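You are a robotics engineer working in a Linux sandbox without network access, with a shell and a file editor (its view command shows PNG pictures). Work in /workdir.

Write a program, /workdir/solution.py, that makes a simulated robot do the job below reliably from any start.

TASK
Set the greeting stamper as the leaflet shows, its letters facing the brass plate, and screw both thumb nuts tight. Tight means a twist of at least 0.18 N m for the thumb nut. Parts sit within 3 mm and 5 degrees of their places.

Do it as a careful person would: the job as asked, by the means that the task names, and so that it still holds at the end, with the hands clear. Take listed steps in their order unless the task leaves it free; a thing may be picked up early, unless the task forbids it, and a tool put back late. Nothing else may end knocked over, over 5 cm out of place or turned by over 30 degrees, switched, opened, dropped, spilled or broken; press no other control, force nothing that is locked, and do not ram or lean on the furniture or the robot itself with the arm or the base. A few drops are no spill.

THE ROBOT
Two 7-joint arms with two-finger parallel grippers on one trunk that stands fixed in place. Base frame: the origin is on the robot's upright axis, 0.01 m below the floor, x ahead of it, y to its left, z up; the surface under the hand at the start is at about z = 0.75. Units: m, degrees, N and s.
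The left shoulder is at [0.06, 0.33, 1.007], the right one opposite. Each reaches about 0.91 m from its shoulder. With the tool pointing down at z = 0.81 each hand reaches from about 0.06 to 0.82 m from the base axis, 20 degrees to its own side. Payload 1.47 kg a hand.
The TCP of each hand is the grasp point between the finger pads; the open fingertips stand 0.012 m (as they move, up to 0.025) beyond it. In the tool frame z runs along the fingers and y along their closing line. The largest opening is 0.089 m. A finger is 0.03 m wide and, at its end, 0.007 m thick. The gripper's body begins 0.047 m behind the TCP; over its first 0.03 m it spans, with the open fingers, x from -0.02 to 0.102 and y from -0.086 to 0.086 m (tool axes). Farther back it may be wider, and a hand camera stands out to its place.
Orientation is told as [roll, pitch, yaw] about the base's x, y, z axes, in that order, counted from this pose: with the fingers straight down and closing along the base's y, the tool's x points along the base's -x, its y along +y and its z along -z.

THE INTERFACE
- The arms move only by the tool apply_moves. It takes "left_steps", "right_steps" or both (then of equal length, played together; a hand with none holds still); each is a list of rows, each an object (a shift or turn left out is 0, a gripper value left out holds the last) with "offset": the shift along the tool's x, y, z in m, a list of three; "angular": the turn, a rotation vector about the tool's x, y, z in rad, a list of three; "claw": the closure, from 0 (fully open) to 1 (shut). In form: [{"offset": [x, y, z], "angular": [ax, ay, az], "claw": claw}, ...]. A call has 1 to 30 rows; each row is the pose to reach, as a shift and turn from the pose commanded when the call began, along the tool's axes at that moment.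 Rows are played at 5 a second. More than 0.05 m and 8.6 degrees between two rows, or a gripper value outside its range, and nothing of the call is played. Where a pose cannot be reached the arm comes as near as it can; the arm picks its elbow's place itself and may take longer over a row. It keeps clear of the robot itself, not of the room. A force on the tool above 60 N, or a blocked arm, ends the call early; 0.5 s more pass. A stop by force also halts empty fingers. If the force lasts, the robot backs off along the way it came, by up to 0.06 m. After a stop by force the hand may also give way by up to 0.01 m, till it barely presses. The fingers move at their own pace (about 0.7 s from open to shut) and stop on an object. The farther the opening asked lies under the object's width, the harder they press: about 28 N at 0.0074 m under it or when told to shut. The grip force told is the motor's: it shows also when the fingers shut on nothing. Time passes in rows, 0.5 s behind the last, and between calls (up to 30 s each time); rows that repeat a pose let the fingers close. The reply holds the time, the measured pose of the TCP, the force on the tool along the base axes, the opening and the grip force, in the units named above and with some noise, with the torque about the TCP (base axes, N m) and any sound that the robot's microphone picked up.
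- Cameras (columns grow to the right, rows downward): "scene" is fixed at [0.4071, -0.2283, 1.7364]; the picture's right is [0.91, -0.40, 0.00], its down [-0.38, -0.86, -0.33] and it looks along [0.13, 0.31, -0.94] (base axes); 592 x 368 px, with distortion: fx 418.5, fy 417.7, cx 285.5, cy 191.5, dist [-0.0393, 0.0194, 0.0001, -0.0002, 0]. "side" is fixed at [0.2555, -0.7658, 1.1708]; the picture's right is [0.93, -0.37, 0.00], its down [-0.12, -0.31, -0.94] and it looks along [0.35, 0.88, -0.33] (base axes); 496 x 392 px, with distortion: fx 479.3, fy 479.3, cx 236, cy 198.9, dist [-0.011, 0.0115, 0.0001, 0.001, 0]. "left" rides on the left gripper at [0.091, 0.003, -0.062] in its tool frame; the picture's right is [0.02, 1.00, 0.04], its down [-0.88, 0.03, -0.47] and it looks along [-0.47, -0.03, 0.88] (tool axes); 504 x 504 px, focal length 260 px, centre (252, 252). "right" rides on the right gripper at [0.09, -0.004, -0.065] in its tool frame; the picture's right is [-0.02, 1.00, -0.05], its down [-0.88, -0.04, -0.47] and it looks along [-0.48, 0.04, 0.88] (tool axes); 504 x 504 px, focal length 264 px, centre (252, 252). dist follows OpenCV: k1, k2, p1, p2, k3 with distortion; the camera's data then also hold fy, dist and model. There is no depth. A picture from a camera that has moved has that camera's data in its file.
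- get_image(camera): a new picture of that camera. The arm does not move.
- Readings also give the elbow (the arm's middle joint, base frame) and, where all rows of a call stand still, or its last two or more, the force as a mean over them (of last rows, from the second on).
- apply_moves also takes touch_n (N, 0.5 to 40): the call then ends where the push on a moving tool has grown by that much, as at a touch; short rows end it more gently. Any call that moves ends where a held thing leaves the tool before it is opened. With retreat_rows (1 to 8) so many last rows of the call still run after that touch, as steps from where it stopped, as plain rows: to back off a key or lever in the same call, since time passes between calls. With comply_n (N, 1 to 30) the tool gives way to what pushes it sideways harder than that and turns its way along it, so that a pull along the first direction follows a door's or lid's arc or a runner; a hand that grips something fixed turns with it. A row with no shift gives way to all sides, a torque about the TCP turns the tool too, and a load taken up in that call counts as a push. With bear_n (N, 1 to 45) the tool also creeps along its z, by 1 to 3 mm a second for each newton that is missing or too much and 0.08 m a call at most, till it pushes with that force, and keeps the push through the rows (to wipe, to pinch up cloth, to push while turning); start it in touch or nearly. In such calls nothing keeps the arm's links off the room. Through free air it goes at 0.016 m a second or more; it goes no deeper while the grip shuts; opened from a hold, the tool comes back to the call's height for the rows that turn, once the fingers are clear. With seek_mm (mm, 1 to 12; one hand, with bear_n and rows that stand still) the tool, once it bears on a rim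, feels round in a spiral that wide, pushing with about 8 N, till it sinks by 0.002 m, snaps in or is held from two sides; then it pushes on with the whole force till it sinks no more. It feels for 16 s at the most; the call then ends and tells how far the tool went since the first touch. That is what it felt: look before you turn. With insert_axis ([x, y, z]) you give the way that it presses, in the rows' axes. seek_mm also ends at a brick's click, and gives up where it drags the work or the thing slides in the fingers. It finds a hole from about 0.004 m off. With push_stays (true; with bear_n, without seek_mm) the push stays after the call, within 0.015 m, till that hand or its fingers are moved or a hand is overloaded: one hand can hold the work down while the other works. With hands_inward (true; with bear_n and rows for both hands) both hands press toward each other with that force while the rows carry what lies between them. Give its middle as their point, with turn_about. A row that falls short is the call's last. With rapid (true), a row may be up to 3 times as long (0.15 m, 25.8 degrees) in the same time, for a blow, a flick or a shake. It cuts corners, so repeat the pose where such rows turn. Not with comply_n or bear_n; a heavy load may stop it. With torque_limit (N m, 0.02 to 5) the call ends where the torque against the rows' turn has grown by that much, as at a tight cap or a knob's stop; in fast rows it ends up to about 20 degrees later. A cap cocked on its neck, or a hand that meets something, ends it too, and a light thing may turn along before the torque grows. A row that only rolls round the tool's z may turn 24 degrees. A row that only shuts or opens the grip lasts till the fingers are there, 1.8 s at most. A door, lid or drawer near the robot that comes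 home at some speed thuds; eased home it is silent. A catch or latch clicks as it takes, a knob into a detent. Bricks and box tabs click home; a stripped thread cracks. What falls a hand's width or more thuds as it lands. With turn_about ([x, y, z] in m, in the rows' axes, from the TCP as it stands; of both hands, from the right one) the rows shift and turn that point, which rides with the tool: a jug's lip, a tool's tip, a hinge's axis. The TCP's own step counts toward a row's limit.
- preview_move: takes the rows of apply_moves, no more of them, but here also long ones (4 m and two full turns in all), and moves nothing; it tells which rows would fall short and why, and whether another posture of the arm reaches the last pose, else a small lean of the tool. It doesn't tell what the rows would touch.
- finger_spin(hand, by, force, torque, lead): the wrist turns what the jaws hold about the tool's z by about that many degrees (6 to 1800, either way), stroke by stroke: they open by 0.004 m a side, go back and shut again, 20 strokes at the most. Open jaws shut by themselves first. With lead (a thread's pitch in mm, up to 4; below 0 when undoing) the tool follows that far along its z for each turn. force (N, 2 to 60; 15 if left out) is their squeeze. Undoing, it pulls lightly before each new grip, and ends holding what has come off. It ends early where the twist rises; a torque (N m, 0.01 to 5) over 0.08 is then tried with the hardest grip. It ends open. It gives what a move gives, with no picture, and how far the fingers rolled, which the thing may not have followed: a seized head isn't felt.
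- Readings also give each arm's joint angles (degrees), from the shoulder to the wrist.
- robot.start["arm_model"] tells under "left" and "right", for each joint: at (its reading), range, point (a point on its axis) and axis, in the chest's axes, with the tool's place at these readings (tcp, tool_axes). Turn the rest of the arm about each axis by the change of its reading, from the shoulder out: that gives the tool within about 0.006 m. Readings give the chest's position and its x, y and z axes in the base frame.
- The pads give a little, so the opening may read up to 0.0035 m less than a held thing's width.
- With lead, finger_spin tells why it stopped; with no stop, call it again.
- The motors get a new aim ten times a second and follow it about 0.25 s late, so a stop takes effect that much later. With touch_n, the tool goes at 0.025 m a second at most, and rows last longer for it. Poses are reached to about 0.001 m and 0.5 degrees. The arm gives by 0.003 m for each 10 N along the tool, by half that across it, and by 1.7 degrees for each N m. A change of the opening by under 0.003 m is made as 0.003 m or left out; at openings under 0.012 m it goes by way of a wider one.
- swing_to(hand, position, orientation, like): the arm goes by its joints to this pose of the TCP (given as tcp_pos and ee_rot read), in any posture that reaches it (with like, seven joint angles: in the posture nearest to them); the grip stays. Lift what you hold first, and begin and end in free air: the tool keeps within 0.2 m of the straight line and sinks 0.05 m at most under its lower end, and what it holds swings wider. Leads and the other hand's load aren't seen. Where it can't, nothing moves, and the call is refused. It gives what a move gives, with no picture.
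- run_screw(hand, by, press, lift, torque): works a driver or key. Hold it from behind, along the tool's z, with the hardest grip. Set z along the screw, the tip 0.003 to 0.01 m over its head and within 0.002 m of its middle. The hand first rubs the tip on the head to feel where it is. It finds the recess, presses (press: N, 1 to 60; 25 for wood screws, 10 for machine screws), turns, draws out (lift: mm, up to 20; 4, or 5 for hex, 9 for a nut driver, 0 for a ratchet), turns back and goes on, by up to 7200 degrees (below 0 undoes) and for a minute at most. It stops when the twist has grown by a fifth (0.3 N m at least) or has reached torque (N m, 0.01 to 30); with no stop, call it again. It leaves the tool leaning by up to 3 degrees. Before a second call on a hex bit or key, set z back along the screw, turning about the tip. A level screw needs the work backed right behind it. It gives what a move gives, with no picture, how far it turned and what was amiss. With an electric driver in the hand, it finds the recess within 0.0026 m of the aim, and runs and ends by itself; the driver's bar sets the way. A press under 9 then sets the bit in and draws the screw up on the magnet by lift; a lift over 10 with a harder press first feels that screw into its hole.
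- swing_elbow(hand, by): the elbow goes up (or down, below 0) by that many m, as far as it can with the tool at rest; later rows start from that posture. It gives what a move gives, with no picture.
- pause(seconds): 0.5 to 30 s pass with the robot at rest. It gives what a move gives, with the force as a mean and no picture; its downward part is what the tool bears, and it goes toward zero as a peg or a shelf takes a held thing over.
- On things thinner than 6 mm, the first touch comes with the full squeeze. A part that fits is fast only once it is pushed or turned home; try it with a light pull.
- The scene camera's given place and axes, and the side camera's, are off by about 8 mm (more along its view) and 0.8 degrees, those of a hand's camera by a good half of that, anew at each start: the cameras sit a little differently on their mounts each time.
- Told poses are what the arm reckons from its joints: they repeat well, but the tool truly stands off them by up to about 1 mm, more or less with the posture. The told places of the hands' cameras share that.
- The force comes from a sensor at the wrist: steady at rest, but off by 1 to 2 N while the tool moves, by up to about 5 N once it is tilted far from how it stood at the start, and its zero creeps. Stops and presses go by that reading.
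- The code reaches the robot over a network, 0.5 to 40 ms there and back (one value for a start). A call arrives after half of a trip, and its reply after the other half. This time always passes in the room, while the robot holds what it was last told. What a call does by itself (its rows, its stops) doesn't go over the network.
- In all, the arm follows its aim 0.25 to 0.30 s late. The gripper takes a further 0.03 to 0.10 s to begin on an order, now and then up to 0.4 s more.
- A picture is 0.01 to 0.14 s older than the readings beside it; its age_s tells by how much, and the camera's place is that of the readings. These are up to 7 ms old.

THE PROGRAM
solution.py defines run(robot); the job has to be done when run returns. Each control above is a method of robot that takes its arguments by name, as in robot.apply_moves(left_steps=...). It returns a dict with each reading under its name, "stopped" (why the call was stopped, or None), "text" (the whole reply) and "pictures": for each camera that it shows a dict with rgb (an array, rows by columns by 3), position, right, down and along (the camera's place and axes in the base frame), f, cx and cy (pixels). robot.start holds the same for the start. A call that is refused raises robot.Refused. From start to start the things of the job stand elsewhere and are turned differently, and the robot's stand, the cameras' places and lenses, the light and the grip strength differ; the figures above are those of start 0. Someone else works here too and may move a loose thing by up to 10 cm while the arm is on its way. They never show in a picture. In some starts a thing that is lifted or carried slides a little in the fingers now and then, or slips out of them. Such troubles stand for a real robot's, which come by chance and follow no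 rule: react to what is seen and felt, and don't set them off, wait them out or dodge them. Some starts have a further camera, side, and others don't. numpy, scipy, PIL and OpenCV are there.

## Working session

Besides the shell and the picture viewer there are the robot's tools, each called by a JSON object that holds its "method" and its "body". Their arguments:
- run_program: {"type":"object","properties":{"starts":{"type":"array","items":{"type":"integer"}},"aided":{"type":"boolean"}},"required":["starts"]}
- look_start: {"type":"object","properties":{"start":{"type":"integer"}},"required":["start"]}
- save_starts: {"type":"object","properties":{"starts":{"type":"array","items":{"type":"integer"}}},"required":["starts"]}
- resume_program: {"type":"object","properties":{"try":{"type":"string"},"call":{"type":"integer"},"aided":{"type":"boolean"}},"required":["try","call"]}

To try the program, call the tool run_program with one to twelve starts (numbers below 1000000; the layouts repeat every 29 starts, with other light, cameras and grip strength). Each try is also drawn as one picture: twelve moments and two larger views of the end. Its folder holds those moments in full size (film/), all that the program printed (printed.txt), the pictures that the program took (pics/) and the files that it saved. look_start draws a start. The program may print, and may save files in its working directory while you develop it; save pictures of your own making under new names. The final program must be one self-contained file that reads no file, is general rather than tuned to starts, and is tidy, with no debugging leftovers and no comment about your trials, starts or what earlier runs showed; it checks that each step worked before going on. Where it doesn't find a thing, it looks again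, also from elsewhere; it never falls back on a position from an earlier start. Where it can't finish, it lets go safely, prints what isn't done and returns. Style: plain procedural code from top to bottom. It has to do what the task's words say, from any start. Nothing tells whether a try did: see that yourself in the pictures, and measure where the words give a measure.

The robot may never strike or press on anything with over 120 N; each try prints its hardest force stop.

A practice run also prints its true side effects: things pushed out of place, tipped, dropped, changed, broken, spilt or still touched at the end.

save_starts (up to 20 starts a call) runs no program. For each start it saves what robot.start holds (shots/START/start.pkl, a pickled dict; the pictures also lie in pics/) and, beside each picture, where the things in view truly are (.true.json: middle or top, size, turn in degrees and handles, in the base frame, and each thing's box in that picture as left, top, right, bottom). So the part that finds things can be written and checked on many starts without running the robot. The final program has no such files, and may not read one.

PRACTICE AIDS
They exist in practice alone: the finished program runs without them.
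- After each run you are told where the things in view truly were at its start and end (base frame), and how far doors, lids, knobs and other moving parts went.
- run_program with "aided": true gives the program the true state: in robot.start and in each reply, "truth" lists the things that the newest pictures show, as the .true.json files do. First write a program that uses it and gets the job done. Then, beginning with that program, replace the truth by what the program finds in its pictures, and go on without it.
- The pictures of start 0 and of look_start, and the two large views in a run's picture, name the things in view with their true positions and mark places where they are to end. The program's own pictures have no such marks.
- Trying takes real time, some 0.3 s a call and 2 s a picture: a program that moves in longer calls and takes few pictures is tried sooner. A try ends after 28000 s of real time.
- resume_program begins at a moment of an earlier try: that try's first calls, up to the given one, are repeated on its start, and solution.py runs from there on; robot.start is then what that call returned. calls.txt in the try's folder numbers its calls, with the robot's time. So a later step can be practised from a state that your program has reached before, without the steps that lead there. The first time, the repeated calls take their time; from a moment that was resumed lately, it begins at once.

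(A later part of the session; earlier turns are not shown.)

```bash
cd /workdir && cat src/p1.py src/p2.py
```

```text
"""Assemble the greeting stamper: five type blocks, the cover and two thumb nuts.

Lengths are in mm and angles in degrees, except at the robot's interface.
Poses are 4x4 matrices in the base frame. All that is known is kept in the dict `job`.
"""
import functools
import itertools

import cv2
import numpy as np
from numpy.linalg import inv, norm
from scipy.spatial.transform import Rotation

SIDE = {"left": 1, "right": -1}
OTHER = {"left": "right", "right": "left"}
DOWN = np.diag([-1.0, 1.0, -1.0, 1.0])
UP = np.array([0.0, 0.0, 1.0])


# ---------------------------------------------------------------- geometry

def nudge(values):
    """Pose(s) from shift and rotation vector, given as the last axis of six values."""
    values = np.asarray(values, float)
    rows = values.reshape(-1, 6)
    poses = np.tile(np.eye(4), (len(rows), 1, 1))
    poses[:, :3, :3] = Rotation.from_rotvec(rows[:, 3:], degrees=True).as_matrix()
    poses[:, :3, 3] = rows[:, :3]
    return poses.reshape(values.shape[:-1] + (4, 4))


def shift(x=0.0, y=0.0, z=0.0):
    pose = np.eye(4)
    pose[:3, 3] = x, y, z
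    return pose


def turn(x=0.0, y=0.0, z=0.0):
    return nudge([0, 0, 0, x, y, z])


def moved_to(pose, position):
    return shift(*(position - pose[:3, 3])) @ pose


def apply(pose, points):
    return np.asarray(points, float) @ pose[:3, :3].T + pose[:3, 3]


def rotation_vector(pose):
    return Rotation.from_matrix(pose[:3, :3]).as_rotvec(degrees=True)


def apart(first, second):
    """Distance and angle between two poses."""
    between = inv(first) @ second
    return norm(between[:3, 3]), norm(rotation_vector(between))


def unit(vector):
    return vector / np.maximum(norm(vector, axis=-1, keepdims=True), 1e-9)


def bearing(vector):
    return np.degrees(np.arctan2(vector[1], vector[0]))


def wrap(angle, period=360):
    return (angle + period / 2) % period - period / 2


def lean_of(axis):
    """The rotation vector that tips the vertical over into this axis."""
    angle = np.degrees(np.arccos(np.clip(axis[2], -1, 1)))
    return unit(np.array([-axis[1], axis[0], 0.0])) * angle


def lean_and_yaw(pose):
    lean = lean_of(pose[:3, 2])
    return lean, bearing((turn(*-lean) @ pose)[:3, 0])


def box(x, y, z, rounded=False):
    """A solid from its three extents: (pose, half sizes, is it an upright cylinder)."""
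    extents = np.array([x, y, z], float)
    return shift(*extents.mean(1)), np.ptp(extents, axis=1) / 2, rounded


def cylinder(x, radius, z):
    return box((x - radius, x + radius), (-radius, radius), z, True)


def clearance(points, solids):
    """The least distance from the points to the solids, below zero inside one."""
    least = np.inf
    middle = points.mean(0)
    extent = norm(points - middle, axis=1).max()
    for pose, half, rounded in solids:
        if norm(pose[:3, 3] - middle) - norm(half) - extent > min(least, 40):
            continue
        local = (points - pose[:3, 3]) @ pose[:3, :3]
        over = np.abs(local) - half
        if rounded:
            over = np.c_[np.hypot(local[:, 0], local[:, 1]) - half[0], over[:, 2]]
        least = min(least, (norm(np.maximum(over, 0), axis=1) + np.minimum(over.max(1), 0)).min())
    return min(least, 40)


def hidden(eye, points, solids, margin):
    """Which points the solids, grown by the margin, hide from the eye, or from each of a column of eyes."""
    covered = np.zeros(np.shape(points - eye)[:-1], bool)
    for pose, half, rounded in solids:
        origin = (eye - pose[:3, 3]) @ pose[:3, :3]
        rays = (points - pose[:3, 3]) @ pose[:3, :3] - origin
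        enter, leave = 0.0, 1.0
        with np.errstate(all="ignore"):
            for axis in range(3):
                middle, width = -origin[..., axis] / rays[..., axis], (half[axis] + margin) / np.abs(rays[..., axis])
                enter, leave = np.fmax(enter, middle - width), np.fmin(leave, middle + width)
            if rounded:
                a, b, c = ((u * v)[..., :2].sum(-1) for u, v in ((rays, rays), (rays, origin), (origin, origin)))
                root = np.sqrt(b * b - a * (c - (half[0] + margin) ** 2))
                enter, leave = np.maximum(enter, (-b - root) / a), np.minimum(leave, (root - b) / a)
        covered |= enter < leave
    return covered


# ---------------------------------------------------------------- shapes of the parts and the hand
# An edge sample is a point and its direction. The parts' sizes are multiplied by job["scale"].
# The brass plate and the blocks' front letters lie on each part's -y side.
# A loose part's first solid is its head, by which it is gripped, and the second its body.

def line(start, end, count, trim=0.12):
    start, end = np.array(start, float), np.array(end, float)
    points = start + (end - start) * np.linspace(trim, 1 - trim, count)[:, None]
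    return np.c_[points, np.tile(unit(end - start), (count, 1))]


def rectangle(x, length, width, z, counts, trims=(0.14, 0.14)):
    corners = [(x + a * length / 2, b * width / 2, z) for a, b in ((-1, -1), (1, -1), (1, 1), (-1, 1))]
    return np.vstack([line(corners[i], corners[(i + 1) % 4], counts[i % 2], trims[i % 2]) for i in range(4)])


def uprights(length, width, z, count):
    return np.vstack([line((a * length / 2, b * width / 2, z[0]), (a * length / 2, b * width / 2, z[1]), count)
                      for a in (-1, 1) for b in (-1, 1)])


def circle(x, radius, z, count):
    a = np.arange(count) * 2 * np.pi / count
    return np.c_[x + radius * np.cos(a), radius * np.sin(a), 0 * a + z, -np.sin(a), np.cos(a), 0 * a]


POCKETS = (-48, -24, 0, 24, 48)
STUDS = (-78, 78)
FRAME_TOP, BLOCK_TOP, STUD_TOP = 15.5, 30, 50
BLOCK_SEAT, COVER_SEAT, NUT_SEAT, THREAD_START = 1.3, 31.8, 42.1, 47.6
HEAD_MIDDLE = 22.5
HEAD_HALF = np.array([10.8, 13.8, 7.5])

SHAPES = {
    "frame": {
        "solids": [box((-94, 94), (-23, 23), (0, FRAME_TOP))] + [cylinder(x, 3, (0, STUD_TOP)) for x in STUDS],
        "edges": np.vstack([rectangle(0, 187.7, 45.73, FRAME_TOP, (44, 12), (0.04, 0.14)),
                            rectangle(0, 187.7, 46.1, 4.5, (0, 8))]
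                           + [line((a * 34, b * 23.05, 4.5), (a * 86, b * 23.05, 4.5), 14, 0)
                              for a in (-1, 1) for b in (-1, 1)]
                           + [rectangle(x, 18.72, 22.65, FRAME_TOP, (5, 6)) for x in POCKETS]
                           + [circle(x * 1.002, 2, 49.7, 10) for x in STUDS]),
        "barrels": [(x, 3.1, heights, count) for x in STUDS for heights, count in (((17, 44), 8), ((43.5, 48), 4))]},
    "block": {
        "solids": [box((-10.8, 10.8), (-13.8, 13.8), (15, BLOCK_TOP)), box((-9, 9), (-11, 11), (0, 15))],
        "edges": np.vstack([rectangle(0, 21.5, 27.6, 30.35, (9, 11)), rectangle(0, 21.9, 28, 15.3, (9, 11)),
                            rectangle(0, 18.2, 22.1, 3.3, (6, 8)),
                            uprights(21.6, 27.7, (15, BLOCK_TOP), 6), uprights(18.2, 22.1, (3, 15), 5)]),
        "barrels": []},
    "cover": {
        "solids": [cylinder(0, 15, (39, 50)), box((-94, 94), (-14, 14), (0, 10)), cylinder(0, 11, (10, 56))],
        "edges": np.vstack([rectangle(0, 187.65, 27.9, z, (36, 8), (0.04, 0.2)) for z in (0.1, 10)]
                           + [circle(x, 3.2, 10, 14) for x in STUDS] + [circle(0, 14.9, 50, 24)]),
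        "barrels": [(0, 14.9, (41, 50), 4)]},
    "nut": {
        "solids": [cylinder(0, 12.9, (4.6, 12)), cylinder(0, 7, (0, 12.9))],
        "edges": np.vstack([circle(0, 12.75, 4.55, 30), circle(0, 12.1, 12.95, 36), circle(0, 2.9, 12.9, 16),
                            circle(0, 7, 0, 16), circle(0, 3.2, 0.25, 16)]),
        "barrels": [(0, 12.85, (5, 12), 4)]},
}

# Outline of one finger in the tool frame, fully open and shut.
FINGER_EDGES = {
    "open": np.vstack([line((-14.45, 44.43, -22), (-14.45, 44.43, 6), 24, 0),
                       line((-10.5, 44.29, 10.53), (10.5, 44.29, 10.53), 16, 0),
                       line((15.12, 46.5, 10.53), (15.12, 49.8, 10.53), 5, 0),
                       line((15.85, 51.35, -4), (15.85, 51.35, 7.5), 10, 0)]),
    "shut": np.vstack([line((15.07, 2.2, 22.66), (15.07, 5.2, 22.66), 5, 0),
                       line((15.97, 5.98, 6), (15.97, 5.98, 21), 10, 0),
                       line((10.22, 8, 10.52), (10.22, 11, 10.52), 5, 0),
                       line((8.13, 12.92, -12), (8.13, 12.92, 5), 12, 0)]),
}
FULL_OPENING = 88.8


def kind_of(name):
    """Parts are named like "frame", "red block" or "first nut"."""
    return name.split()[-1]


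def solids_of(job, name, pose):
    scale = job["scale"]
    return [(pose @ shift(*place[:3, 3] * scale), half * scale, rounded)
            for place, half, rounded in SHAPES[kind_of(name)]["solids"]]


def other_solids(job, *left_out):
    return [solid for name, pose in job["parts"].items() if name not in left_out
            for solid in solids_of(job, name, pose)]


def put(job, name, pose):
    """Note a part's pose. The frame stands level, and what is fitted to it goes with it."""
    if name == "frame":
        pose = shift(*pose[:3, 3]) @ turn(z=bearing(pose[:3, 0]))
        job["parts"].update({other: pose @ seat for other, seat in job["fitted"].items()})
    job["parts"][name] = pose


def fingertip(opening):
    """How far the fingertips stand beyond the TCP at this opening."""
    return np.sqrt(55 ** 2 - (opening / 2 - 8.95) ** 2) - 30.2


def hand_solids(opening):
    """Fingers, links and body in the tool frame."""
    inner, tip = opening / 2, fingertip(opening)
    solids = [box((-38, 38), (-56, 56), (-150, -47))]
    for side in (-1, 1):
        solids += [box((-15.2, 15.2), (side * inner, side * (inner + 7)), (tip - 14, tip)),
                   box((-16, 16), (side * inner, side * (inner + 13)), (tip - 48, tip - 14)),
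                   box((-19, 19), (side * (inner - 3), side * (inner + 24)), (-50, tip - 46)),
                   box((-12, 12), (side * inner, side * (inner * 0.6 + 60)), (-80, tip - 60))]
    return solids


def surface_points(solids, spacing):
    clouds = []
    for pose, half, rounded in solids:
        step = spacing * max(1, half.min() / 10)
        grid = np.array(list(itertools.product(*[np.linspace(-1, 1, int(2 * h / step) + 2) for h in half])))
        grid = grid[np.abs(grid).max(1) == 1]
        if rounded:
            grid[:, :2] /= np.maximum(norm(grid[:, :2], axis=1, keepdims=True), 1)
        clouds.append(apply(pose, grid * half))
    return np.vstack(clouds)


@functools.cache
def gripper_points(opening):
    plug, bracket = box((-66, -38), (-28, 28), (-120, -70)), box((38, 85), (-10, 10), (-120, -85))
    return surface_points(hand_solids(opening) + [plug, bracket, cylinder(0, 45, (-290, -150))], 9)


CAMERA_POINTS = surface_points([box((-15, 15), (-15, 15), (-28, 2))], 9)


def hand_points(job, hand, opening):
    """Points all over the hand and its camera, in the tool frame."""
    return np.vstack([gripper_points(round(opening)), apply(job["camera"][hand], CAMERA_POINTS)])


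def held_by(job, hand):
    return job["held"][hand][0] if hand in job["held"] else None


def laden_points(job, hand):
    """Points all over the hand as it is now and over what it holds, in the tool frame."""
    load = [surface_points(solids_of(job, *job["held"][hand]), 9)] if hand in job["held"] else []
    return np.vstack([hand_points(job, hand, opening_of(job, hand))] + load)


# ---------------------------------------------------------------- moving the arms

def tool_pose(job, hand):
    reply = job["reply"]
    pose = shift(*np.array(reply[hand + "_tcp_pos"]) * 1000)
    pose[:3, :3] = Rotation.from_euler("xyz", reply[hand + "_ee_rot"], degrees=True).as_matrix()
    return pose @ DOWN


def opening_of(job, hand):
    return job["reply"][hand + "_width"] * 1000


def heading(job, hand, point):
    return bearing(point - job["shoulder"][hand])


def posture(job, hand, tool):
    """With the elbow up: the wrist's place, its distance from the shoulder, its bend and its roll.

    The roll runs from 0 to 360; the last joint's stops lie at both ends.
    """
    along = tool[:3, 2]
    flange = tool[:3, 3] - 247 * along - job["shoulder"][hand]
    forearm = unit(flange)
    for _ in range(4):
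        outward = unit(forearm - (forearm @ along) * along)
        wrist = flange - 76 * outward
        span = norm(wrist)
        sag = np.arccos(np.clip((span ** 2 + 351.2 ** 2 - 297.7 ** 2) / (2 * span * 351.2), -1, 1)) + 0.2225
        forearm = wrist / span * np.cos(sag) - unit(UP - wrist * wrist[2] / span ** 2) * np.sin(sag)
    roll = SIDE[hand] * -bearing((-outward @ tool[:3, 0], outward @ tool[:3, 1])) % 360
    return wrist + job["shoulder"][hand], span, np.degrees(np.arccos(forearm @ along)), roll


def reachable(job, hand, tool):
    wrist, span, bend, roll = posture(job, hand, tool)
    return (260 < span < 636 and 22 < bend < 140 and 28 < roll < 332
            and wrist[2] > job["board_top"] + 130 and wrist[0] > 230 and SIDE[hand] * tool[1, 3] > -200)


def path_between(job, hand, start, end, start_roll=None, step=35, angle_step=7.5):
    """Poses along the straight way, turning the way round that the wrist's stops allow."""
    lean, yaw = np.transpose(np.array([lean_and_yaw(pose @ DOWN) for pose in (start, end)], object))
    if start_roll is None:
        start_roll = posture(job, hand, start)[3]
    expected = (SIDE[hand] * (posture(job, hand, end)[3] - start_roll)
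                + wrap(heading(job, hand, end[:3, 3]) - heading(job, hand, start[:3, 3])))
    swing = expected + wrap(yaw[1] - yaw[0] - expected)
    way = end[:3, 3] - start[:3, 3]
    count = 1 + int(max(norm(way) / step, (abs(swing) + norm(lean[1] - lean[0])) / angle_step))
    return [shift(*start[:3, 3] + way * t) @ turn(*lean[0] + (lean[1] - lean[0]) * t)
            @ turn(z=yaw[0] + swing * t) @ DOWN for t in np.arange(1, count + 1) / count]


def play(job, hand, poses, opening=None, pressing=False, **options):
    """Send the tool through the poses. Returns why it stopped, or None. A pressing tool need not get there."""
    for first in range(0, len(poses), 30):
        batch = poses[first:first + 30]
        steps = [inv(job["aim"][hand]) @ pose for pose in batch]
        rows = [{"offset": (step[:3, 3] / 1000).tolist(), "angular": np.radians(rotation_vector(step)).tolist()}
                for step in steps]
        if opening is not None:
            rows[0]["claw"] = float(np.clip(1 - opening / FULL_OPENING, 0, 1))
        job["reply"] = job["robot"].apply_moves(**{hand + "_steps": rows}, **options)
        reached, stopped = tool_pose(job, hand), job["reply"]["stopped"]
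        error = inv(batch[-1]) @ reached
        error = np.r_[error[:3, 3], rotation_vector(error)]
        # Small errors are mostly the joints' play; larger ones mean that the commanded pose was changed.
        if pressing and not stopped:
            error *= 0
        elif stopped or np.abs(error).max() > 3:
            error *= np.abs(error) > 0.7
        else:
            error *= np.where(np.abs(error) > 1.2, 0.8, 0.1)
        job["aim"][hand] = batch[-1] @ nudge(error)
        if stopped or norm(error[:3]) > 6:
            return stopped or "fell short"
    return None


def glide(job, hand, target, opening=None, step=35, **options):
    roll = job["reply"][hand + "_joint angles"][6] + 180
    return play(job, hand, path_between(job, hand, job["aim"][hand], target, roll, step), opening, **options)


def set_opening(job, hand, opening):
    play(job, hand, [job["aim"][hand]] * 3, opening)
    return opening_of(job, hand)


def rise(job, hand, height):
    return glide(job, hand, shift(z=height) @ job["aim"][hand], step=15)


def upright_tool(job, hand, position, roll, outward_lean=0.0):
    """A downward tool pose, by the wrist's roll and the fingers' lean away from the shoulder."""
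    ahead = heading(job, hand, np.array(position, float))
    return shift(*position) @ turn(z=ahead) @ turn(y=-outward_lean) @ turn(z=SIDE[hand] * roll) @ DOWN


def straighten_arm(job, hand):
    """In free air, bring the arm back to its plain posture with the elbow up."""
    tool = job["aim"][hand]
    joints = job["reply"][hand + "_joint angles"]
    if abs(joints[2]) < 20:
        return
    like = [float(-SIDE[hand] * heading(job, hand, tool[:3, 3])), 0.0, 0.0, joints[3], 0.0, 70.0,
            float(posture(job, hand, tool)[3] - 180)]
    angles = Rotation.from_matrix((tool @ DOWN)[:3, :3]).as_euler("xyz", degrees=True)
    try:
        job["reply"] = job["robot"].swing_to(hand=hand, position=(tool[:3, 3] / 1000).tolist(),
                                             orientation=angles.tolist(), like=like)
    except job["robot"].Refused:
        return
    if apart(tool_pose(job, hand), tool)[0] > 3:
        job["aim"][hand] = tool_pose(job, hand)


def park(job, hand):
    """Take a hand up and back to its own side, out of the other's way."""
    rest = upright_tool(job, hand, job["shoulder"][hand] + [360, 70 * SIDE[hand], 0], 70)
    if apart(job["aim"][hand], rest)[0] < 10:
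        return
    headroom = job["board_top"] + 150 - job["aim"][hand][2, 3]
    if headroom > 0:
        rise(job, hand, headroom)
    glide(job, hand, rest)
    straighten_arm(job, hand)


def travel(job, hand, target):
    """Go up, across and down to the target, no higher than the things on the way ask for. True if it arrived."""
    if held_by(job, OTHER[hand]) != "frame":
        park(job, OTHER[hand])
    points, solids = laden_points(job, hand), other_solids(job, held_by(job, hand)) + job["furniture"]
    start, roll = job["aim"][hand], job["reply"][hand + "_joint angles"][6] + 180
    ends = min(clearance(apply(pose, points), solids) for pose in (start, target))
    if norm((target - start)[:2, 3]) > 40:
        # Loose parts may have been moved unseen, so a long way leads over the tallest of them.
        solids.append(box((0, 1200), (-900, 900), (0, job["board_top"] + 56)))
    for height in min(start[2, 3], target[2, 3]) + np.arange(0, 200, 12):
        raised = [shift(z=max(0, height - pose[2, 3])) @ pose for pose in (start, target)]
        across = path_between(job, hand, *raised, roll, step=25)
        if all(clearance(apply(pose, points), solids) > np.clip(ends - 3, 12, 18) for pose in raised + across):
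            break
    ascent, descent = ([shift(z=z) @ pose for z in np.arange(0, height - pose[2, 3] - 0.1, 15)] + [top]
                       for pose, top in zip((start, target), raised))
    if play(job, hand, ascent[1:] + [raised[0]] + across + descent[::-1]):
        return False
    if abs(job["reply"][hand + "_joint angles"][2]) > 35:
        try:
            job["reply"] = job["robot"].swing_elbow(hand=hand, by=0.2)
        except job["robot"].Refused:
            pass
    return True
```

```bash
cd /workdir && cat src/p5.py src/dev.py src/x2.py src/x3.py src/x7.py mkres.py
```

```text
# ---------------------------------------------------------------- choosing grasps
# A grip is the tool's pose in the part's frame. job["held"][hand] is the part's name and its pose in the tool frame.

APPROACH = 45
FINGER_GAP = 6
WOUND_BACK = {"left": 320, "right": 170}


def grips_for(job, name):
    """The ways to hold a loose part, as (awkwardness, grip, width), the plainest first.

    It is taken across its head or, if small and tumbled, end to end.
    A bite tells how far its middle lies beside the pads' middle and how far the fingertips reach past it.
    """
    kind, scale, upright = kind_of(name), job["scale"], job["parts"][name][2, 2] > 0.99
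    height, length, yaw_step, bites = {"block": (HEAD_MIDDLE, BLOCK_TOP, 90, ((0, 5), (7, 5), (10, 5), (10, 1))),
                                       "nut": (8.2, 13, 15, ((0, 4), (6, 4), (10, 4), (14.2, 2.8))),
                                       "cover": (45, 0, 15, ((0, 10), (8, 6)))}[kind]
    holds = [(0.2 * abs(wrap(yaw - 90, 180)) * (kind == "cover"), shift(z=height * scale) @ turn(z=yaw),
              {"block": 22 if yaw % 180 else 28, "nut": 26, "cover": 30}[kind]) for yaw in range(0, 360, yaw_step)]
    if length and not upright:
        holds += [(30, shift(z=length * scale / 2) @ turn(x=angle), length) for angle in (-90, 90)]
    pitches = range(-60, 61, 10) if upright and kind != "block" else np.arange(-180, 180, 7.5)
    bites = sorted({(side * offset, depth) for offset, depth in bites for side in (-1, 1)})
    grips, body = [], solids_of(job, name, np.eye(4))[1:2]
    for (cost, hold, width), pitch, (offset, depth) in itertools.product(holds, pitches, bites):
        grip = hold @ turn(y=pitch) @ DOWN @ shift(offset, 0, depth * scale - fingertip(width * scale))
        if kind != "cover" or clearance(apply(grip, gripper_points(width + 2 * FINGER_GAP)), body) > 3:
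            grips.append((cost + abs(pitch) + 1.5 * abs(offset) + 30 / depth, grip, width * scale))
    return sorted(grips, key=lambda grip: grip[0])


def frame_grip(job, yaw, along, pitch):
    """A way to hold the frame across its base, as (awkwardness, grip, width)."""
    width = 46 * job["scale"]
    tips = shift(along * job["scale"], 0, 4 + 16 * np.sin(np.radians(abs(pitch))))
    grip = turn(z=yaw) @ tips @ turn(y=pitch) @ DOWN @ shift(z=-fingertip(width))
    return 0.3 * abs(pitch) + 0.1 * abs(along), grip, width


def room_for(job, hand, tool, width, solids):
    """The hand's clearance when it takes or lets go of something at this tool pose; zero if it can't be there.

    More is asked of a plan than of a hand that already holds the part.
    """
    if tool[2, 2] > -0.48 or not reachable(job, hand, tool):
        return 0.0
    shut, spread = (hand_points(job, hand, opening) for opening in (width, width + 2 * FINGER_GAP))
    room, least = clearance(apply(tool, shut), solids), 0.2 if hand in job["held"] else 1.5
    if room > least:
        room = min(room, clearance(apply(tool, np.vstack([spread, spread - 22 * UP])), solids))
    return room if room > least else 0.0


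def seats_for(job, name, seat):
    """The poses, alike by the part's symmetry, at which it enters a seat given in the frame's own axes."""
    yaws = {"nut": range(0, 360, 10), "cover": (0, 180)}.get(kind_of(name), (0,))
    return [job["parts"]["frame"] @ seat @ turn(z=yaw) for yaw in yaws]


def best_entry(job, hand, name, seat, grip, width):
    """The seat's pose that suits this grip best and what it costs, or None if the grip can't seat the part."""
    lean = norm(lean_of(-grip[:3, 2]))
    if lean > {"nut": 4, "cover": 32, "block": 24}[kind_of(name)] or (name in NUTS and norm(grip[:2, 3]) > 2):
        return None
    solids = other_solids(job, name) + job["furniture"]
    roll = WOUND_BACK[hand] if name in NUTS else 180
    for pose in sorted(seats_for(job, name, seat), key=lambda pose: abs(posture(job, hand, pose @ grip)[3] - roll)):
        room = room_for(job, hand, pose @ grip, width, solids)
        if room:
            return pose, 12 / room + 0.1 * max(posture(job, hand, pose @ grip)[1] - 560, 0)
    return None


def free_grips(job, name, pose, grips):
    """Yield those of the grips with which a hand can take the part from this pose, as (cost, hand, grip, width).

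    A grip that was tried at that very place before costs more, so that a failure isn't repeated.
    """
    others = other_solids(job, name)
    for (cost, grip, width), hand in itertools.product(grips, SIDE):
        tool = pose @ grip
        room = room_for(job, hand, tool, width, others + job["furniture"])
        if room:
            beside = clearance(apply(tool, gripper_points(round(width + 2 * FINGER_GAP))), others)
            stretch = max(posture(job, hand, tool)[1] - 560, 0)
            repeats = sum(np.less(apart(tool, tried), (12, 25)).all() for tried in job["tried"].get(name, ()))
            yield cost + 12 / room + 60 / beside + 0.1 * stretch + 50 * repeats, hand, grip, width


def nearer_hand(job, point):
    return min(SIDE, key=lambda hand: norm(point - job["shoulder"][hand]))


def free_spots(job, name, seat):
    """Places on the board to set a part down, handy for the hand that will seat it, as (cost, place)."""
    board, half = job["board"]
    target = apply(job["parts"]["frame"], seat[:3, 3])
    shoulder, solids = job["shoulder"][nearer_hand(job, target)], other_solids(job, name)
    places = apply(board, trial_grid((*(half - 30), 0), (20, 20, 1)) + UP * job["board_top"])
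    spots = [(max(norm((place - shoulder)[:2]), 580) + 0.1 * norm(place - target), place)
             for place in places if clearance(place[None], solids) >= 40]
    return sorted(spots, key=lambda spot: spot[0])


def resting_faces(job, hand, name, grip, width):
    """Yield the ways to set down a part held like this, the most upright first, as (cost, pose over the origin).

    Leaning fingers may leave it a little tilted and, a flat nut, a few mm short of the board, to settle by itself.
    """
    outline = surface_points(solids_of(job, name, np.eye(4)), 9)
    tilts = {"block": (0, 12, 90, 115, 180), "nut": (0, 25, 90, 180),
             "cover": (0, 20, 90) if abs(grip[0, 1]) > 0.99 else (0,)}[kind_of(name)]
    axes = np.eye(3)[:2] if abs(grip[2, 1]) > 0.5 else [unit(grip[:3, 1] * [1, 1, 0])]
    for angle, axis in itertools.product(sorted({side * tilt for tilt in tilts for side in (-1, 1)}, key=abs), axes):
        face = turn(*angle * axis)
        tool, foot = face @ grip, apply(face, outline)[:, 2].min()
        settling = max(foot + 1.6 - apply(tool, hand_points(job, hand, width))[:, 2].min(), 0)
        if tool[2, 2] < -0.48 and abs(tool[2, 1]) < 0.2 and settling <= 7.5 * (name in NUTS) + 2 * (hand in job["held"]):
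            yield 500 * (1 - face[2, 2]) + 10 * settling, shift(z=settling - foot) @ face


def can_be_righted(job, pose, solids):
    """Can a hand lean far enough over the head of a part that lies like this to stand it up?"""
    tool = shift(*pose[:3, 3] + 20 * UP) @ turn(z=bearing(pose[:3, 2])) @ shift(40) @ turn(y=60) @ DOWN
    return pose[2, 2] > 0.5 or any(room_for(job, hand, tool, 30, solids) for hand in SIDE)


def best_stop(job, hand, name, grip, width, spots):
    """Where and how to set down a part held like this, upright if possible, as (cost, pose); or None."""
    others, outline = other_solids(job, name), surface_points(solids_of(job, name, np.eye(4)), 9)
    yaws = np.array([turn(z=yaw) for yaw in range(0, 360, 15)])
    spots = [spot for spot in spots if norm((spot[1] - job["shoulder"][hand])[:2]) < 850]
    for (face_cost, face), (cost, place) in itertools.product(resting_faces(job, hand, name, grip, width), spots):
        poses = [pose for pose in shift(*place) @ yaws @ face
                 if reachable(job, hand, pose @ grip) and board_margin(job, apply(pose, outline)).min() > 8]
        poses.sort(key=lambda pose: (not can_be_righted(job, pose, others), abs(posture(job, hand, pose @ grip)[3] - 90)))
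        for pose in poses:
            if (clearance(apply(pose, outline), others) > 28 and room_for(job, hand, pose @ grip, width, others) > 10
                    and room_for(job, hand, pose @ grip, width, job["furniture"])):
                return cost + face_cost + 100 * (not can_be_righted(job, pose, others)), pose
    return None


def choose_grip(job, name, seat, straight=True):
    """A hand, grip and width that take the part straight to its seat or else to a better place; or None."""
    pose = shift(z=max(-ground_gap(job, name, job["parts"][name]), 0)) @ job["parts"][name]
    options = sorted(free_grips(job, name, pose, grips_for(job, name)), key=lambda option: option[0])
    plans = []
    for cost, hand, grip, width in options if straight else ():
        if plans and cost > min(plan[0] for plan in plans):
            break
        entry = best_entry(job, hand, name, seat, grip, width)
        if entry:
            plans.append((cost + entry[1], hand, grip, width))
    if not plans:
        spots = free_spots(job, name, seat)
        for cost, hand, grip, width in options:
            stop = best_stop(job, hand, name, grip, width, spots)
            if stop:
                plans.append((cost + stop[0], hand, grip, width))
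                if stop[1][2, 2] > 0.9 and len(plans) >= 6:
                    break
    return min(plans, key=lambda plan: plan[0])[1:] if plans else None


# ---------------------------------------------------------------- handling the parts

def creep(job, hand, target, step, force=4):
    """Move slowly until the target or a touch. Returns how far short of the target the tool stopped."""
    glide(job, hand, target, step=step, touch_n=force)
    return apart(tool_pose(job, hand), target)[0]


def let_go(job, hand):
    """Open the fingers a little, draw them back along their length and open them fully."""
    set_opening(job, hand, opening_of(job, hand) + 2 * FINGER_GAP)
    if hand in job["held"]:
        name, in_hand = job["held"].pop(hand)
        put(job, name, tool_pose(job, hand) @ in_hand)
    glide(job, hand, job["aim"][hand] @ shift(z=-30), step=6)
    rise(job, hand, max(job["board_top"] + 125 - job["aim"][hand][2, 3], 10))
    set_opening(job, hand, FULL_OPENING)


def pick(job, hand, name, grip, width):
    """Look at the part once more from close by, then go down and grip it. True if the fingers hold it."""
    pose = job["parts"][name]
    job["tried"].setdefault(name, []).append(pose @ grip)
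    views = look_from(job, hand, pose @ grip @ shift(z=-APPROACH))
    yaw_range = 0 if name in NUTS else 3
    if views:
        pose, quality = fit_part(job, views, name, pose, (3, 3, 0, 0, 0, yaw_range), (3, 3, 0.3, 0, 0, yaw_range))
    if not views or quality < 0.42:
        return False
    put(job, name, pose)
    set_opening(job, hand, width + 2 * FINGER_GAP)
    glide(job, hand, pose @ grip @ shift(z=-25), step=8)
    if creep(job, hand, pose @ grip, 2.5) > 2.5:
        glide(job, hand, job["aim"][hand] @ shift(z=-APPROACH), step=10)
        set_opening(job, hand, FULL_OPENING)
        return False
    if not -5 < set_opening(job, hand, max(width - 12, 0)) - width < 2:
        set_opening(job, hand, width + FINGER_GAP)
        let_go(job, hand)
        return False
    in_hand = inv(tool_pose(job, hand)) @ pose
    centring = shift(y=-apply(in_hand, grip[:3, 3])[1])
    job["held"][hand], job["grip_width"] = (name, moved_to(inv(grip), (centring @ in_hand)[:3, 3])), width
    return True


def still_held(job, hand):
    return opening_of(job, hand) > job["grip_width"] - 7


def check_hold(job, hand, view):
    """Measure how the part sits in the fingers; the cover swivels on its knob. False if it has slid or is gone."""
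    name, in_hand = job["held"][hand]
    expected, axes = view["tool"] @ in_hand, view["tool"] @ shift(*middle_of(job, name, in_hand))
    if name == "cover":
        expected, _ = fit_part(job, [view], name, expected, (0, 0, 0, 0, 0, 15), (0, 0, 0, 0, 0, 15), expected)
    spread = np.array([0.5, 0.1, 0.1, 0.2, 0.2, 1 if name == "cover" else 0.3])
    pose, quality = fit_part(job, [view], name, expected, (0,) * 6, spread, axes)
    slid, slid_quality = fit_part(job, [view], name, expected, (0, 0, 12, 0, 0, 0), spread + [0, 0, 12, 0, 0, 0], axes)
    has_slid = slid_quality > max(quality, 0.45) and apart(expected, slid)[0] > 2
    if has_slid or quality > 0.45:
        job["parts"][name] = slid if has_slid else pose
        job["held"][hand] = name, inv(view["tool"]) @ job["parts"][name]
    return quality > 0.45 and not has_slid and still_held(job, hand)


def refit_frame(job, views, reach=4):
    """Update the frame's pose from new views. False if it isn't near where it was."""
    pose = moved_to(job["parts"]["frame"], [*job["parts"]["frame"][:2, 3], job["board_top"]])
    pose, quality = fit_part(job, views, "frame", pose, (reach, reach, 0, 0, 0, reach * 0.7), (10, 10, 1, 0, 0, 10))
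    if quality > 0.45:
        put(job, "frame", pose)
    return quality > 0.45


def set_aside(job, hand, seat):
    """Set the held part down on a free spot from which it can be taken anew."""
    name, in_hand = job["held"][hand]
    stop = best_stop(job, hand, name, inv(in_hand), job["grip_width"], free_spots(job, name, seat))
    if stop and still_held(job, hand):
        tool = stop[1] @ inv(in_hand)
        if travel(job, hand, shift(z=60) @ tool) and creep(job, hand, shift(z=8) @ tool, 5) < 2:
            creep(job, hand, shift(z=-3) @ tool, 1)
    let_go(job, hand)


def line_up(job, hand, seat, height):
    """Hover with the held part over its seat and look at both. Returns the tool pose that seats it, or None."""
    name, looked = held_by(job, hand), False
    for _ in range(4):
        grip = inv(job["held"][hand][1])
        entry = best_entry(job, hand, name, seat, grip, job["grip_width"])
        if entry is None or looked:
            return entry and entry[0] @ grip
        hover = shift(z=height) @ entry[0] @ grip
        if norm((hover - job["aim"][hand])[:2, 3]) < 10 and hover[2, 3] < job["aim"][hand][2, 3] + 3:
            glide(job, hand, moved_to(hover, np.r_[hover[:2, 3], job["aim"][hand][2, 3]]))
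            arrived = not glide(job, hand, hover, step=8)
        else:
            arrived = travel(job, hand, hover)
        view = take_view(job, hand)
        if not (check_hold(job, hand, view) and arrived):
            break
        looked = refit_frame(job, [view])
        if not looked and not confirm_frame(job):
            break
    return None


def insert(job, hand, seat, depth):
    """Lower the held part this deep into its seat, feeling for it where it lands on the rim. True if it is home."""
    high = job["board_top"] + 70 - apply(job["parts"]["frame"], seat[:3, 3])[2]
    if line_up(job, hand, seat, max(high, depth + 20)) is None:
        return False
    for _ in range(4):
        tool = line_up(job, hand, seat, depth + 5)
        if tool is None:
            return False
        glide(job, hand, shift(z=depth + 3) @ tool, step=1)
        creep(job, hand, shift(z=-1.5) @ tool, min(depth / 4, 1.2), force=10)
        if tool_pose(job, hand)[2, 3] > tool[2, 3] + 3 and still_held(job, hand):
            play(job, hand, [job["aim"][hand]] * 3, bear_n=8, seek_mm=3, insert_axis=(-tool[2, :3]).tolist())
        if tool_pose(job, hand)[2, 3] < tool[2, 3] + 3 and still_held(job, hand):
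            return True
        rise(job, hand, tool[2, 3] + depth + 5 - job["aim"][hand][2, 3])
    return False


def is_seated(job, name, seat, hands=SIDE):
    """Look from the plate's side whether the part sits in its seat, and a block with its letter to the front.

    If so, it is noted as fitted: a nut at the height at which it is seen on its stud.
    """
    pose = job["parts"][name]
    if apart(pose, job["parts"]["frame"] @ seat)[0] > 8:
        return False
    views = view_facing(job, middle_of(job, name, pose), -job["parts"]["frame"][:3, 1], 75, hands)
    if not views or not refit_frame(job, views, 6):
        return False
    wanted, travel_range = min(seats_for(job, name, seat), key=lambda other: apart(other, pose)[1]), 2 * (name in NUTS)
    pose, quality = fit_part(job, views, name, wanted, (0, 0, travel_range, 0, 0, 0), (1, 0.3, 2, 1, 1, 1),
                             moved_to(job["parts"]["frame"], wanted[:3, 3]))
    distance, angle = apart(pose, wanted)
    faces_front = name not in BLOCKS or (lettering_misfit(job, views, name, pose)
                                         < min(lettering_misfit(job, views, name, pose @ turn(z=180)), 0.5))
    if quality < 0.45 or distance > 2 + travel_range or angle > 4 or not faces_front:
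        return False
    job["fitted"][name] = shift(z=(pose - wanted)[2, 3] * (name in NUTS)) @ seat
    put(job, "frame", job["parts"]["frame"])
    return True


# ---- dev hooks
import re,sys,pickle,time,base64,zlib
np.set_printoptions(precision=2,suppress=True,linewidth=200)
DEV={'depth':0,'pics':0}
def brief(x):
    if isinstance(x,dict): return 'view%d'%x.get('n',-1) if 'image' in x else ''
    if isinstance(x,np.ndarray) and x.shape==(4,4):
        if x[2,2]<-0.3: l,y=lean_and_yaw(x@DOWN); t='v'
        else: l,y=lean_and_yaw(x); t='^'
        return '<%.1f %.1f %.1f %s%.1f,%.1f y%.1f>'%(*x[:3,3],t,l[0],l[1],y)
    if isinstance(x,(list,tuple)): return '('+' '.join(brief(y) for y in x[:7])+')'
    if isinstance(x,(float,np.floating)): return '%.2f'%x
    return str(x)[:90]
def traced(name,nargs):
    f=globals()[name]
    def g(*a,**k):
        DEV['depth']+=1;t=time.process_time()
        try: r=f(*a,**k)
        finally: DEV['depth']-=1
        job=a[0]
        if name=='fit_part' and sys._getframe(1).f_code.co_name=='refined': return r
        print('%4.0f'%job['reply'].get('clock',0)+' '*(1+DEV['depth'])+name,' '.join(brief(x) for x in a[1:1+nargs]),'->',brief(r),'[%.0fs]'%(time.process_time()-t) if time.process_time()-t>2 else '',EXTRA.get(name,lambda *a:'')(*a),flush=True)
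        return r
    globals()[name]=g
EXTRA={'stroke':lambda job,hand,s,g:'%.0f '%g+brief(tool_pose(job,hand))+str(job['reply'][hand+'_force'])+str(job['reply'][hand+'_moment']),
 'creep':lambda job,hand,*a:brief(tool_pose(job,hand))+str(job['reply'][hand+'_force']),
 'check_hold':lambda job,hand,*a:brief(job['held'][hand][1])+' w%.1f'%opening_of(job,hand),
 'pick':lambda job,hand,*a:brief(job['held'].get(hand))+' w%.1f'%opening_of(job,hand),
 'examine':lambda job,name,*a:brief(job['parts'].get(name)),
 'calibrate_on_frame':lambda job,*a:'%.4f'%job['scale']}
for n_,k_ in dict(study_table=0,spin_nut=3,screw_down=2,slide_frame=1,confirm_frame=0,calibrate_on_frame=1,find_plate=0,plate_score=0,read_order=0,examine=2,locate=1,choose_grip=1,pick=2,creep=2,fit_any_pose=2,check_hold=0,fit_part=2,set_aside=1,make_room=1,insert=1,is_seated=2,fit_in=1).items():
    if n_ in globals(): traced(n_,k_)
_tv=take_view
def take_view(job,hand):
    v=_tv(job,hand);DEV['pics']+=1;v['n']=DEV['pics'];DEV.setdefault('views',[]).append({k:x for k,x in v.items() if k!='image'});return v
_play=play
def play(job,hand,poses,opening=None,**o):
    r=_play(job,hand,poses,opening,**o)
    if 'seek_mm' in o: print('   feel_in ->',''.join(re.findall(r'first touch: (\[.*?\])',job['reply']['text'])).replace(' ','').replace('0.0','.'),(r or '')[25:90])
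    elif r and 'as much as was asked' not in r: print('   STOP',hand,r[:150],brief(poses[-1]),brief(tool_pose(job,hand)),job['reply'][hand+'_joint angles'])
    for k in job['reply']:
        if 'sound' in k or 'heard' in k: print('   SOUND',job['reply'][k])
    return r
def checkpoint(job,tag):
    J={k:v for k,v in job.items() if k not in('robot','finger_sights')};J['reply']={k:v for k,v in J['reply'].items() if k!='pictures'};J['views']=DEV.get('views')
    pickle.dump(J,open(tag+'.pkl','wb'));print('CHECKPOINT',tag,job['reply'].get('clock'))
def restore(robot,blob):
    job=pickle.loads(zlib.decompress(base64.b64decode(blob)));job['robot']=robot;job['reply']=robot.pause(seconds=0.5);return job
def tell(job,hand,pic=True):
    r=job['reply']
    print('  ',r['clock'],brief(tool_pose(job,hand)),'F',r[hand+'_force'],'M',r[hand+'_moment'],'w',r[hand+'_width'],r[hand+'_finger_force'],'j7',r[hand+'_joint angles'][6],'|',' / '.join(l for l in r['text'].split('\n') if not l.startswith(('left_','right_','chest','clock','truth')) and 'allow a turn' not in l)[:400])
    if pic:
        T=job['robot'].get_image(camera=hand).get('truth',[])
        print('     ',[(t['name'][-5:],t['centre'],t['yaw'],t.get('tilt')) for t in T if t['name'] in('stamper frame','thumb nut','stamper cover')])
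_run=run;_begin=begin;_fit=fit_in;_stroke=stroke
def begin(robot):
    DEV['job']=_begin(robot);return DEV['job']
def fit_in(job,name,seat):
    checkpoint(job,name.split()[0]);return _fit(job,name,seat)
_ro=read_order
def read_order(job):
    job['order']=job.get('order') or _ro(job);return job['order']
_tn=tighten_nuts
def tighten_nuts(job):
    checkpoint(job,'nuts');return _tn(job)
def stroke(job,hand,start,goal,step,**o):
    r=_stroke(job,hand,start,goal,step,**o)
    if step<10: print('~%.0f'%(100*job['reply'][hand+'_moment'][2]),end=' ')
    return r
def run(robot):
    try: _run(robot)
    finally: checkpoint(DEV['job'],'end')
_run=run;_begin=begin;_fit=fit_in;_stroke=stroke
def begin(robot):
    DEV['job']=_begin(robot);return DEV['job']
def fit_in(job,name,seat):
    checkpoint(job,name.split()[0]);return _fit(job,name,seat)
_ro=read_order
def read_order(job):
    job['order']=job.get('order') or _ro(job);return job['order']
_tn=tighten_nuts
def tighten_nuts(job):
    checkpoint(job,'nuts');return _tn(job)
def stroke(job,hand,start,goal,step,**o):
    r=_stroke(job,hand,start,goal,step,**o)
    if step<10: print('~%.0f'%(100*job['reply'][hand+'_moment'][2]),end=' ')
    return r
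def run(robot):
    try: _run(robot)
    finally: checkpoint(DEV['job'],'end')
def begin(robot):
    job=DEV['job']=restore(robot,BLOB);job.setdefault('tried',{});job['twists']=dict.fromkeys(NUTS,0.);return job
study_table=study_frame=find_plate=lambda job:True
_loc=locate;_fit2=fit_in
def locate(job,name): return name in job['fitted'] or (name in job['examined'] and sys._getframe(1).f_code.co_name=='assemble') or _loc(job,name)
def fit_in(job,name,seat): return name in job['fitted'] or _fit2(job,name,seat)
def yaw(job,hand):
    T=job['robot'].get_image(camera=hand).get('truth',[]);p=tool_pose(job,hand)[:3,3]/1000
    T=[t for t in T if t['name']=='thumb nut' and abs(t['centre'][1]-p[1])<.02]
    return T[0]['yaw'] if T else 999
POS={}
def spin_nut(job,hand,name,amounts):
    start=job['aim'][hand]
    y=yaw(job,hand);POS.setdefault(name,0)
    for amount in amounts:
        a0=0 if amount>0 else -amount
        set_opening(job,hand,40)
        play(job,hand,[start@turn(z=a) for a in np.linspace(rolled_from(job,hand,start),a0,9)])
        job['reply']=job['robot'].pause(seconds=1);idle=job['reply'][hand+'_moment'][2]
        set_opening(job,hand,14);s='# %s %d:'%(hand,amount);p0=POS[name]
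        for a in np.arange(1,abs(amount)//15+1)*15*np.sign(amount):
            stroke(job,hand,start,a0+a,5.5);y1=yaw(job,hand);POS[name]+=wrap(y-y1);y=y1
            s+=' %.0f(%.0f)'%(100*(job['reply'][hand+'_moment'][2]-idle),POS[name])
        print(s);d=shift(z=-(POS[name]-p0)/360);start=d@start;job['fitted'][name]=d@job['fitted'][name]
    return 0
def run(robot):
    job=restore(robot,BLOB)
    screw_down(job,NUTS[0],[-150]*4)
    screw_down(job,NUTS[1],[150,-150,-150,150,150,60,-150,-150,-150])
    screw_down(job,NUTS[0],[150]*5)
    screw_down(job,NUTS[1],[150]*4)
import sys,zlib,base64,os,pickle
J=pickle.load(open(sys.argv[1],'rb'));J.pop('views',None)
blob=base64.b64encode(zlib.compress(pickle.dumps(J))).decode()
os.system('./build.sh '+sys.argv[2]);open('solution.py','a').write('\nBLOB=%r\n'%blob)
```

```bash
cd /workdir && ls runs | tail -20 && for r in 037 038 039; do echo == $r; grep -h '^#' runs/${r}_start16/printed.txt | cut -c1-400; done; grep -n "CHECKPOINT" runs/035_start16/printed.txt; grep -A100 "CHECKPOINT nuts" runs/035_start16/printed.txt | grep -E "~|spin_nut|screw_down" | cut -c1-400
```

```text
026_start26
027_start15
028_start15
029_start1
029_start15
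030_start1
031_start27
032_start26
033_start26
034_start1
035_start10
035_start12
035_start15
035_start16
035_start20
035_start26
036_start1
037_start16
038_start16
039_start16
== 037
# left idle 0.02 -65.0
# -5:-17(0,6.3) -10:-14(-1,6.3) -15:-8(-1,5.9) -20:-10(-1,5.9) -25:-20(-1,5.9) -30:-19(-1,6.3) -35:-13(-1,6.3) -40:-16(-1,5.9) -45:-21(-2,5.9) -50:-17(-2,6.3) -55:-16(-2,6.3) -60:-12(-2,6.3) -65:-11(-2,5.9) -70:-15(-2,5.9) -75:-16(-2,6.3) -80:-13(-2,6.3) -85:-14(-2,5.9) -90:-22(-2,5.9) -95:-24(-2,6.3) -100:-12(-2,6.3) -105:-12(-2,6.3) -110:-10(-2,5.9)
# -105:23(-2,6.3) -100:18(-2,6.3) -95:6(-2,6.3) -90:5(-2,5.9) -85:22(-2,5.9) -80:18(-2,6.3) -75:15(-2,6.3) -70:11(-2,5.9) -65:21(-2,5.9) -60:24(-2,6.3) -55:17(-2,6.3) -50:9(-2,6.3) -45:10(-2,5.9) -40:22(-2,5.9) -35:20(-2,6.3) -30:12(-2,6.3) -25:12(-2,5.9) -20:21(-2,5.9) -15:24(-2,6.3) -10:18(-2,6.3) -5:11(-2,6.3) 0:4(-2,5.9) 5:13(-2,5.9) 10:18(-2,6.3) 15:16(-2,6.3) 20:11(-2,5.9) 25:23(-2,5.9) 30:2
# right idle -0.01 -79.0
# -5:-7(-4,5.9) -10:-11(-9,5.9) -15:-10(-14,5.9) -20:-10(-19,5.9) -25:-7(-24,5.9) -30:-4(-30,6.3) -35:-10(-35,6.3) -40:-4(-39,6.3) -45:-8(-44,6.3) -50:-4(-50,6.3) -55:-8(-54,6.3) -60:-7(-59,6.3) -65:-8(-64,6.3) -70:-6(-70,6.3) -75:-3(-74,6.3) -80:-4(-79,6.3) -85:-3(-84,6.3) -90:-4(-89,6.3) -95:-6(-94,6.3) -100:-4(-99,6.3) -105:-1(-104,6.3) -110:-4(-109,6.3)
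# -105:5(-105,6.3) -100:6(-100,6.3) -95:8(-95,6.3) -90:7(-90,6.3) -85:6(-85,6.3) -80:6(-80,6.3) -75:7(-75,5.9) -70:7(-70,5.9) -65:7(-65,5.9) -60:7(-60,5.9) -55:8(-55,5.9) -50:10(-52,5.9) -45:7(-47,5.9) -40:6(-42,5.9) -35:9(-37,5.9) -30:8(-33,5.9) -25:7(-27,5.9) -20:9(-23,5.9) -15:9(-18,5.9) -10:9(-13,5.9) -5:10(-8,5.9) 0:10(-3,5.9) 5:20(1,5.9) 10:28(1,5.9) 15:21(1,6.3) 20:12(1,6.3) 25:7(1,5.9) 30:
== 038
# left -0.10:STOP@-5(-1|10,-1) -0.14:STOP@-5(-1|12,1) -0.18:no@-8(-1|8,-10) -0.22:no@-8(-1|13,-13) -0.26:no@-8(-2|0,-12) -0.30:no@-8(-2|7,-14) 0.20:STOP@22(-2|0,-7) 0.25:STOP@22(-2|6,-7) 0.30:no@60(-2|0,11) 0.35:no@60(-1|11,10) 0.40:no@60(-1|9,11) 0.45:no@60(-1|11,11) -0.10:STOP@-5(-2|12,16) -0.14:STOP@-7(-2|-1,-5) -0.18:no@-8(-2|1,-12) -0.22:no@-8(-3|9,-12) -0.26:no@-8(-3|6,-13) -0.30:no@-8(-3|-2
# right -0.10:STOP@-0(0|-4,1) -0.14:no@-8(-8|3,-6) -0.18:no@-8(-14|3,-3) -0.22:no@-8(-22|3,-3) -0.26:no@-8(-29|3,-4) -0.30:no@-8(-36|4,-2) 0.20:STOP@48(-1|0,-5) 0.25:no@60(1|-2,10) 0.30:no@60(1|-3,12) 0.35:no@60(1|2,13) 0.40:no@60(1|-3,7) 0.45:no@60(1|-2,11) -0.10:STOP@-1(0|-5,7) -0.14:no@-8(-7|-3,-6) -0.18:no@-8(-15|1,-7) -0.22:no@-8(-23|1,-4) -0.26:no@-8(-29|3,-5) -0.30:no@-8(-37|-1,-4)
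== 039
# right -150: -5(-15) -9(-30) -7(-45) -6(-60) -9(-75) -5(-90) -3(-105) -5(-119) -3(-134) -6(-149)
# right -150: -6(-164) -3(-179) -6(-194) -3(-209) -1(-224) -2(-239) 0(-254) -2(-269) -3(-284) -2(-299)
# right -150: -3(-314) -3(-329) -2(-344) -2(-359) -3(-374) -2(-389) -2(-404) -2(-418) -2(-434) -2(-448)
# right -150: -1(-464) -1(-478) -1(-494) -1(-508) -2(-523) -2(-539) -1(-553) 0(-569) -1(-584) -1(-599)
# left 150: 19(5) 24(13) 11(13) 11(14) 22(14) 10(15) 15(15) 23(16) 6(16) 19(16)
# left -150: -21(15) -15(0) -4(-15) -2(-30) -1(-45) -2(-60) -2(-75) -2(-90) -2(-105) -1(-120)
# left -150: 0(-135) -1(-150) -1(-165) 1(-180) 1(-195) 0(-210) -1(-225) -1(-240) 1(-255) 1(-270)
# left 150: -1(-255) 3(-240) 1(-225) 2(-210) 2(-195) 1(-180) 3(-165) 2(-150) 1(-135) 2(-120)
# left 150: 1(-105) 1(-90) 1(-75) 2(-60) 2(-45) 3(-30) 6(-17) 13(-6) 15(3) 15(5)
# left 60: 12(6) 11(8) 12(9) 9(10)
# left -150: -7(8) -11(0) -6(-15) -3(-30) 1(-45) -3(-60) -1(-75) -2(-90) -2(-105) -2(-120)
# left -150: -2(-135) -2(-150) -2(-165) -1(-180) -3(-195) 0(-210) -2(-225) -2(-240) -1(-255) -2(-270)
# left -150: 0(-285) -2(-300) -2(-315) -2(-330) 0(-345) -1(-360) 0(-375) 0(-389) -2(-405) 0(-419)
# right 150: 0(-584) 0(-569) -2(-554) 0(-539) 0(-524) 1(-509) 0(-494) 1(-479) 0(-465) 0(-450)
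# right 150: 1(-435) 1(-420) 0(-405) 1(-390) 1(-375) 1(-360) 1(-345) 1(-330) 1(-315) 2(-300)
# right 150: 0(-285) -1(-270) 0(-255) -1(-240) 0(-225) 0(-210) -1(-195) 0(-180) -1(-165) 0(-150)
# right 150: 1(-135) 1(-120) 0(-105) 0(-90) 1(-75) 1(-60) 2(-45) 1(-30) 1(-15) 0(-1)
# right 150: 14(0) 14(0) 21(0) 16(0) 13(0) 21(0) 12(0) 11(0) 21(0) 16(0)
# left 150: 1(-404) 0(-389) 1(-374) 0(-359) 1(-344) 2(-329) 1(-314) 1(-299) 2(-284) 0(-269)
# left 150: 0(-254) 1(-239) 1(-224) 0(-209) 0(-194) -1(-179) 0(-164) 1(-149) -1(-134) 0(-119)
# left 150: 2(-104) 3(-89) 9(-76) 21(-66) 11(-60) 22(-59) 6(-58) 17(-58) 16(-58) 9(-57)
# left 150: 9(-57) 19(-57) 20(-57) 6(-57) 14(-56) 19(-56) 12(-56) 14(-56) 21(-55) 10(-55)
37:CHECKPOINT red 229.8
57:CHECKPOINT orange 268.1
89:CHECKPOINT green 351.1
109:CHECKPOINT purple 388.9
129:CHECKPOINT blue 430.5
149:CHECKPOINT cover 474.8
171:CHECKPOINT first 508.2
191:CHECKPOINT second 561.1
224:CHECKPOINT nuts 655.5
273:CHECKPOINT end 1328.4
~2 ~2 ~2 ~1 ~2 ~2 ~1 ~2 ~2 ~1  815  spin_nut right first nut 4.10 -> 0.02  
 835 screw_down first nut 4.10 -> 0.02  
~3 ~4 ~3 ~4 ~1 ~2 ~3 ~2 ~1 ~3 ~2 ~4 ~3 ~1 ~2 ~4 ~3 ~4 ~4 ~2 ~4 ~3 ~3 ~4 ~3 ~1 ~3 ~3 ~6 ~7 ~13 ~19 ~12 ~12 ~19 ~9 ~16 ~21 ~13 ~21 ~13 ~12 ~10 ~14 ~21 ~14 ~16 ~12 ~12 ~30 ~8 ~17 ~20 ~16 ~21 ~12 ~6 ~14 ~9 ~18 ~19 ~14 ~16 ~11 ~17 ~26 ~6 ~19 ~20 ~12 1077  spin_nut left second nut 7.78 -> 0.28  
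1094 screw_down second nut 7.78 -> 0.28  
~3 ~5 ~3 ~6 ~5 ~7 ~8 ~8 ~5 ~6 ~7 ~7 ~7 ~8 ~9 ~16 ~18 ~26 ~11 ~21 ~21 ~12 ~23 ~11 ~9 ~24 ~6 ~17 ~25 ~10 ~22 ~17 ~13 ~22 ~5 ~9 ~22 ~7 1203  spin_nut right first nut 4.05 -> 0.26  
1219 screw_down first nut 4.05 -> 0.26  
~27 ~12 ~21 ~21 ~16 ~23 ~16 ~15 ~19 ~13 ~22 ~27 ~11 ~22 ~22 ~15 ~22 ~18 ~21 ~11 ~15 1291  spin_nut left second nut 3.00 -> 0.25  
1308 screw_down second nut 3.00 -> 0.25  
```

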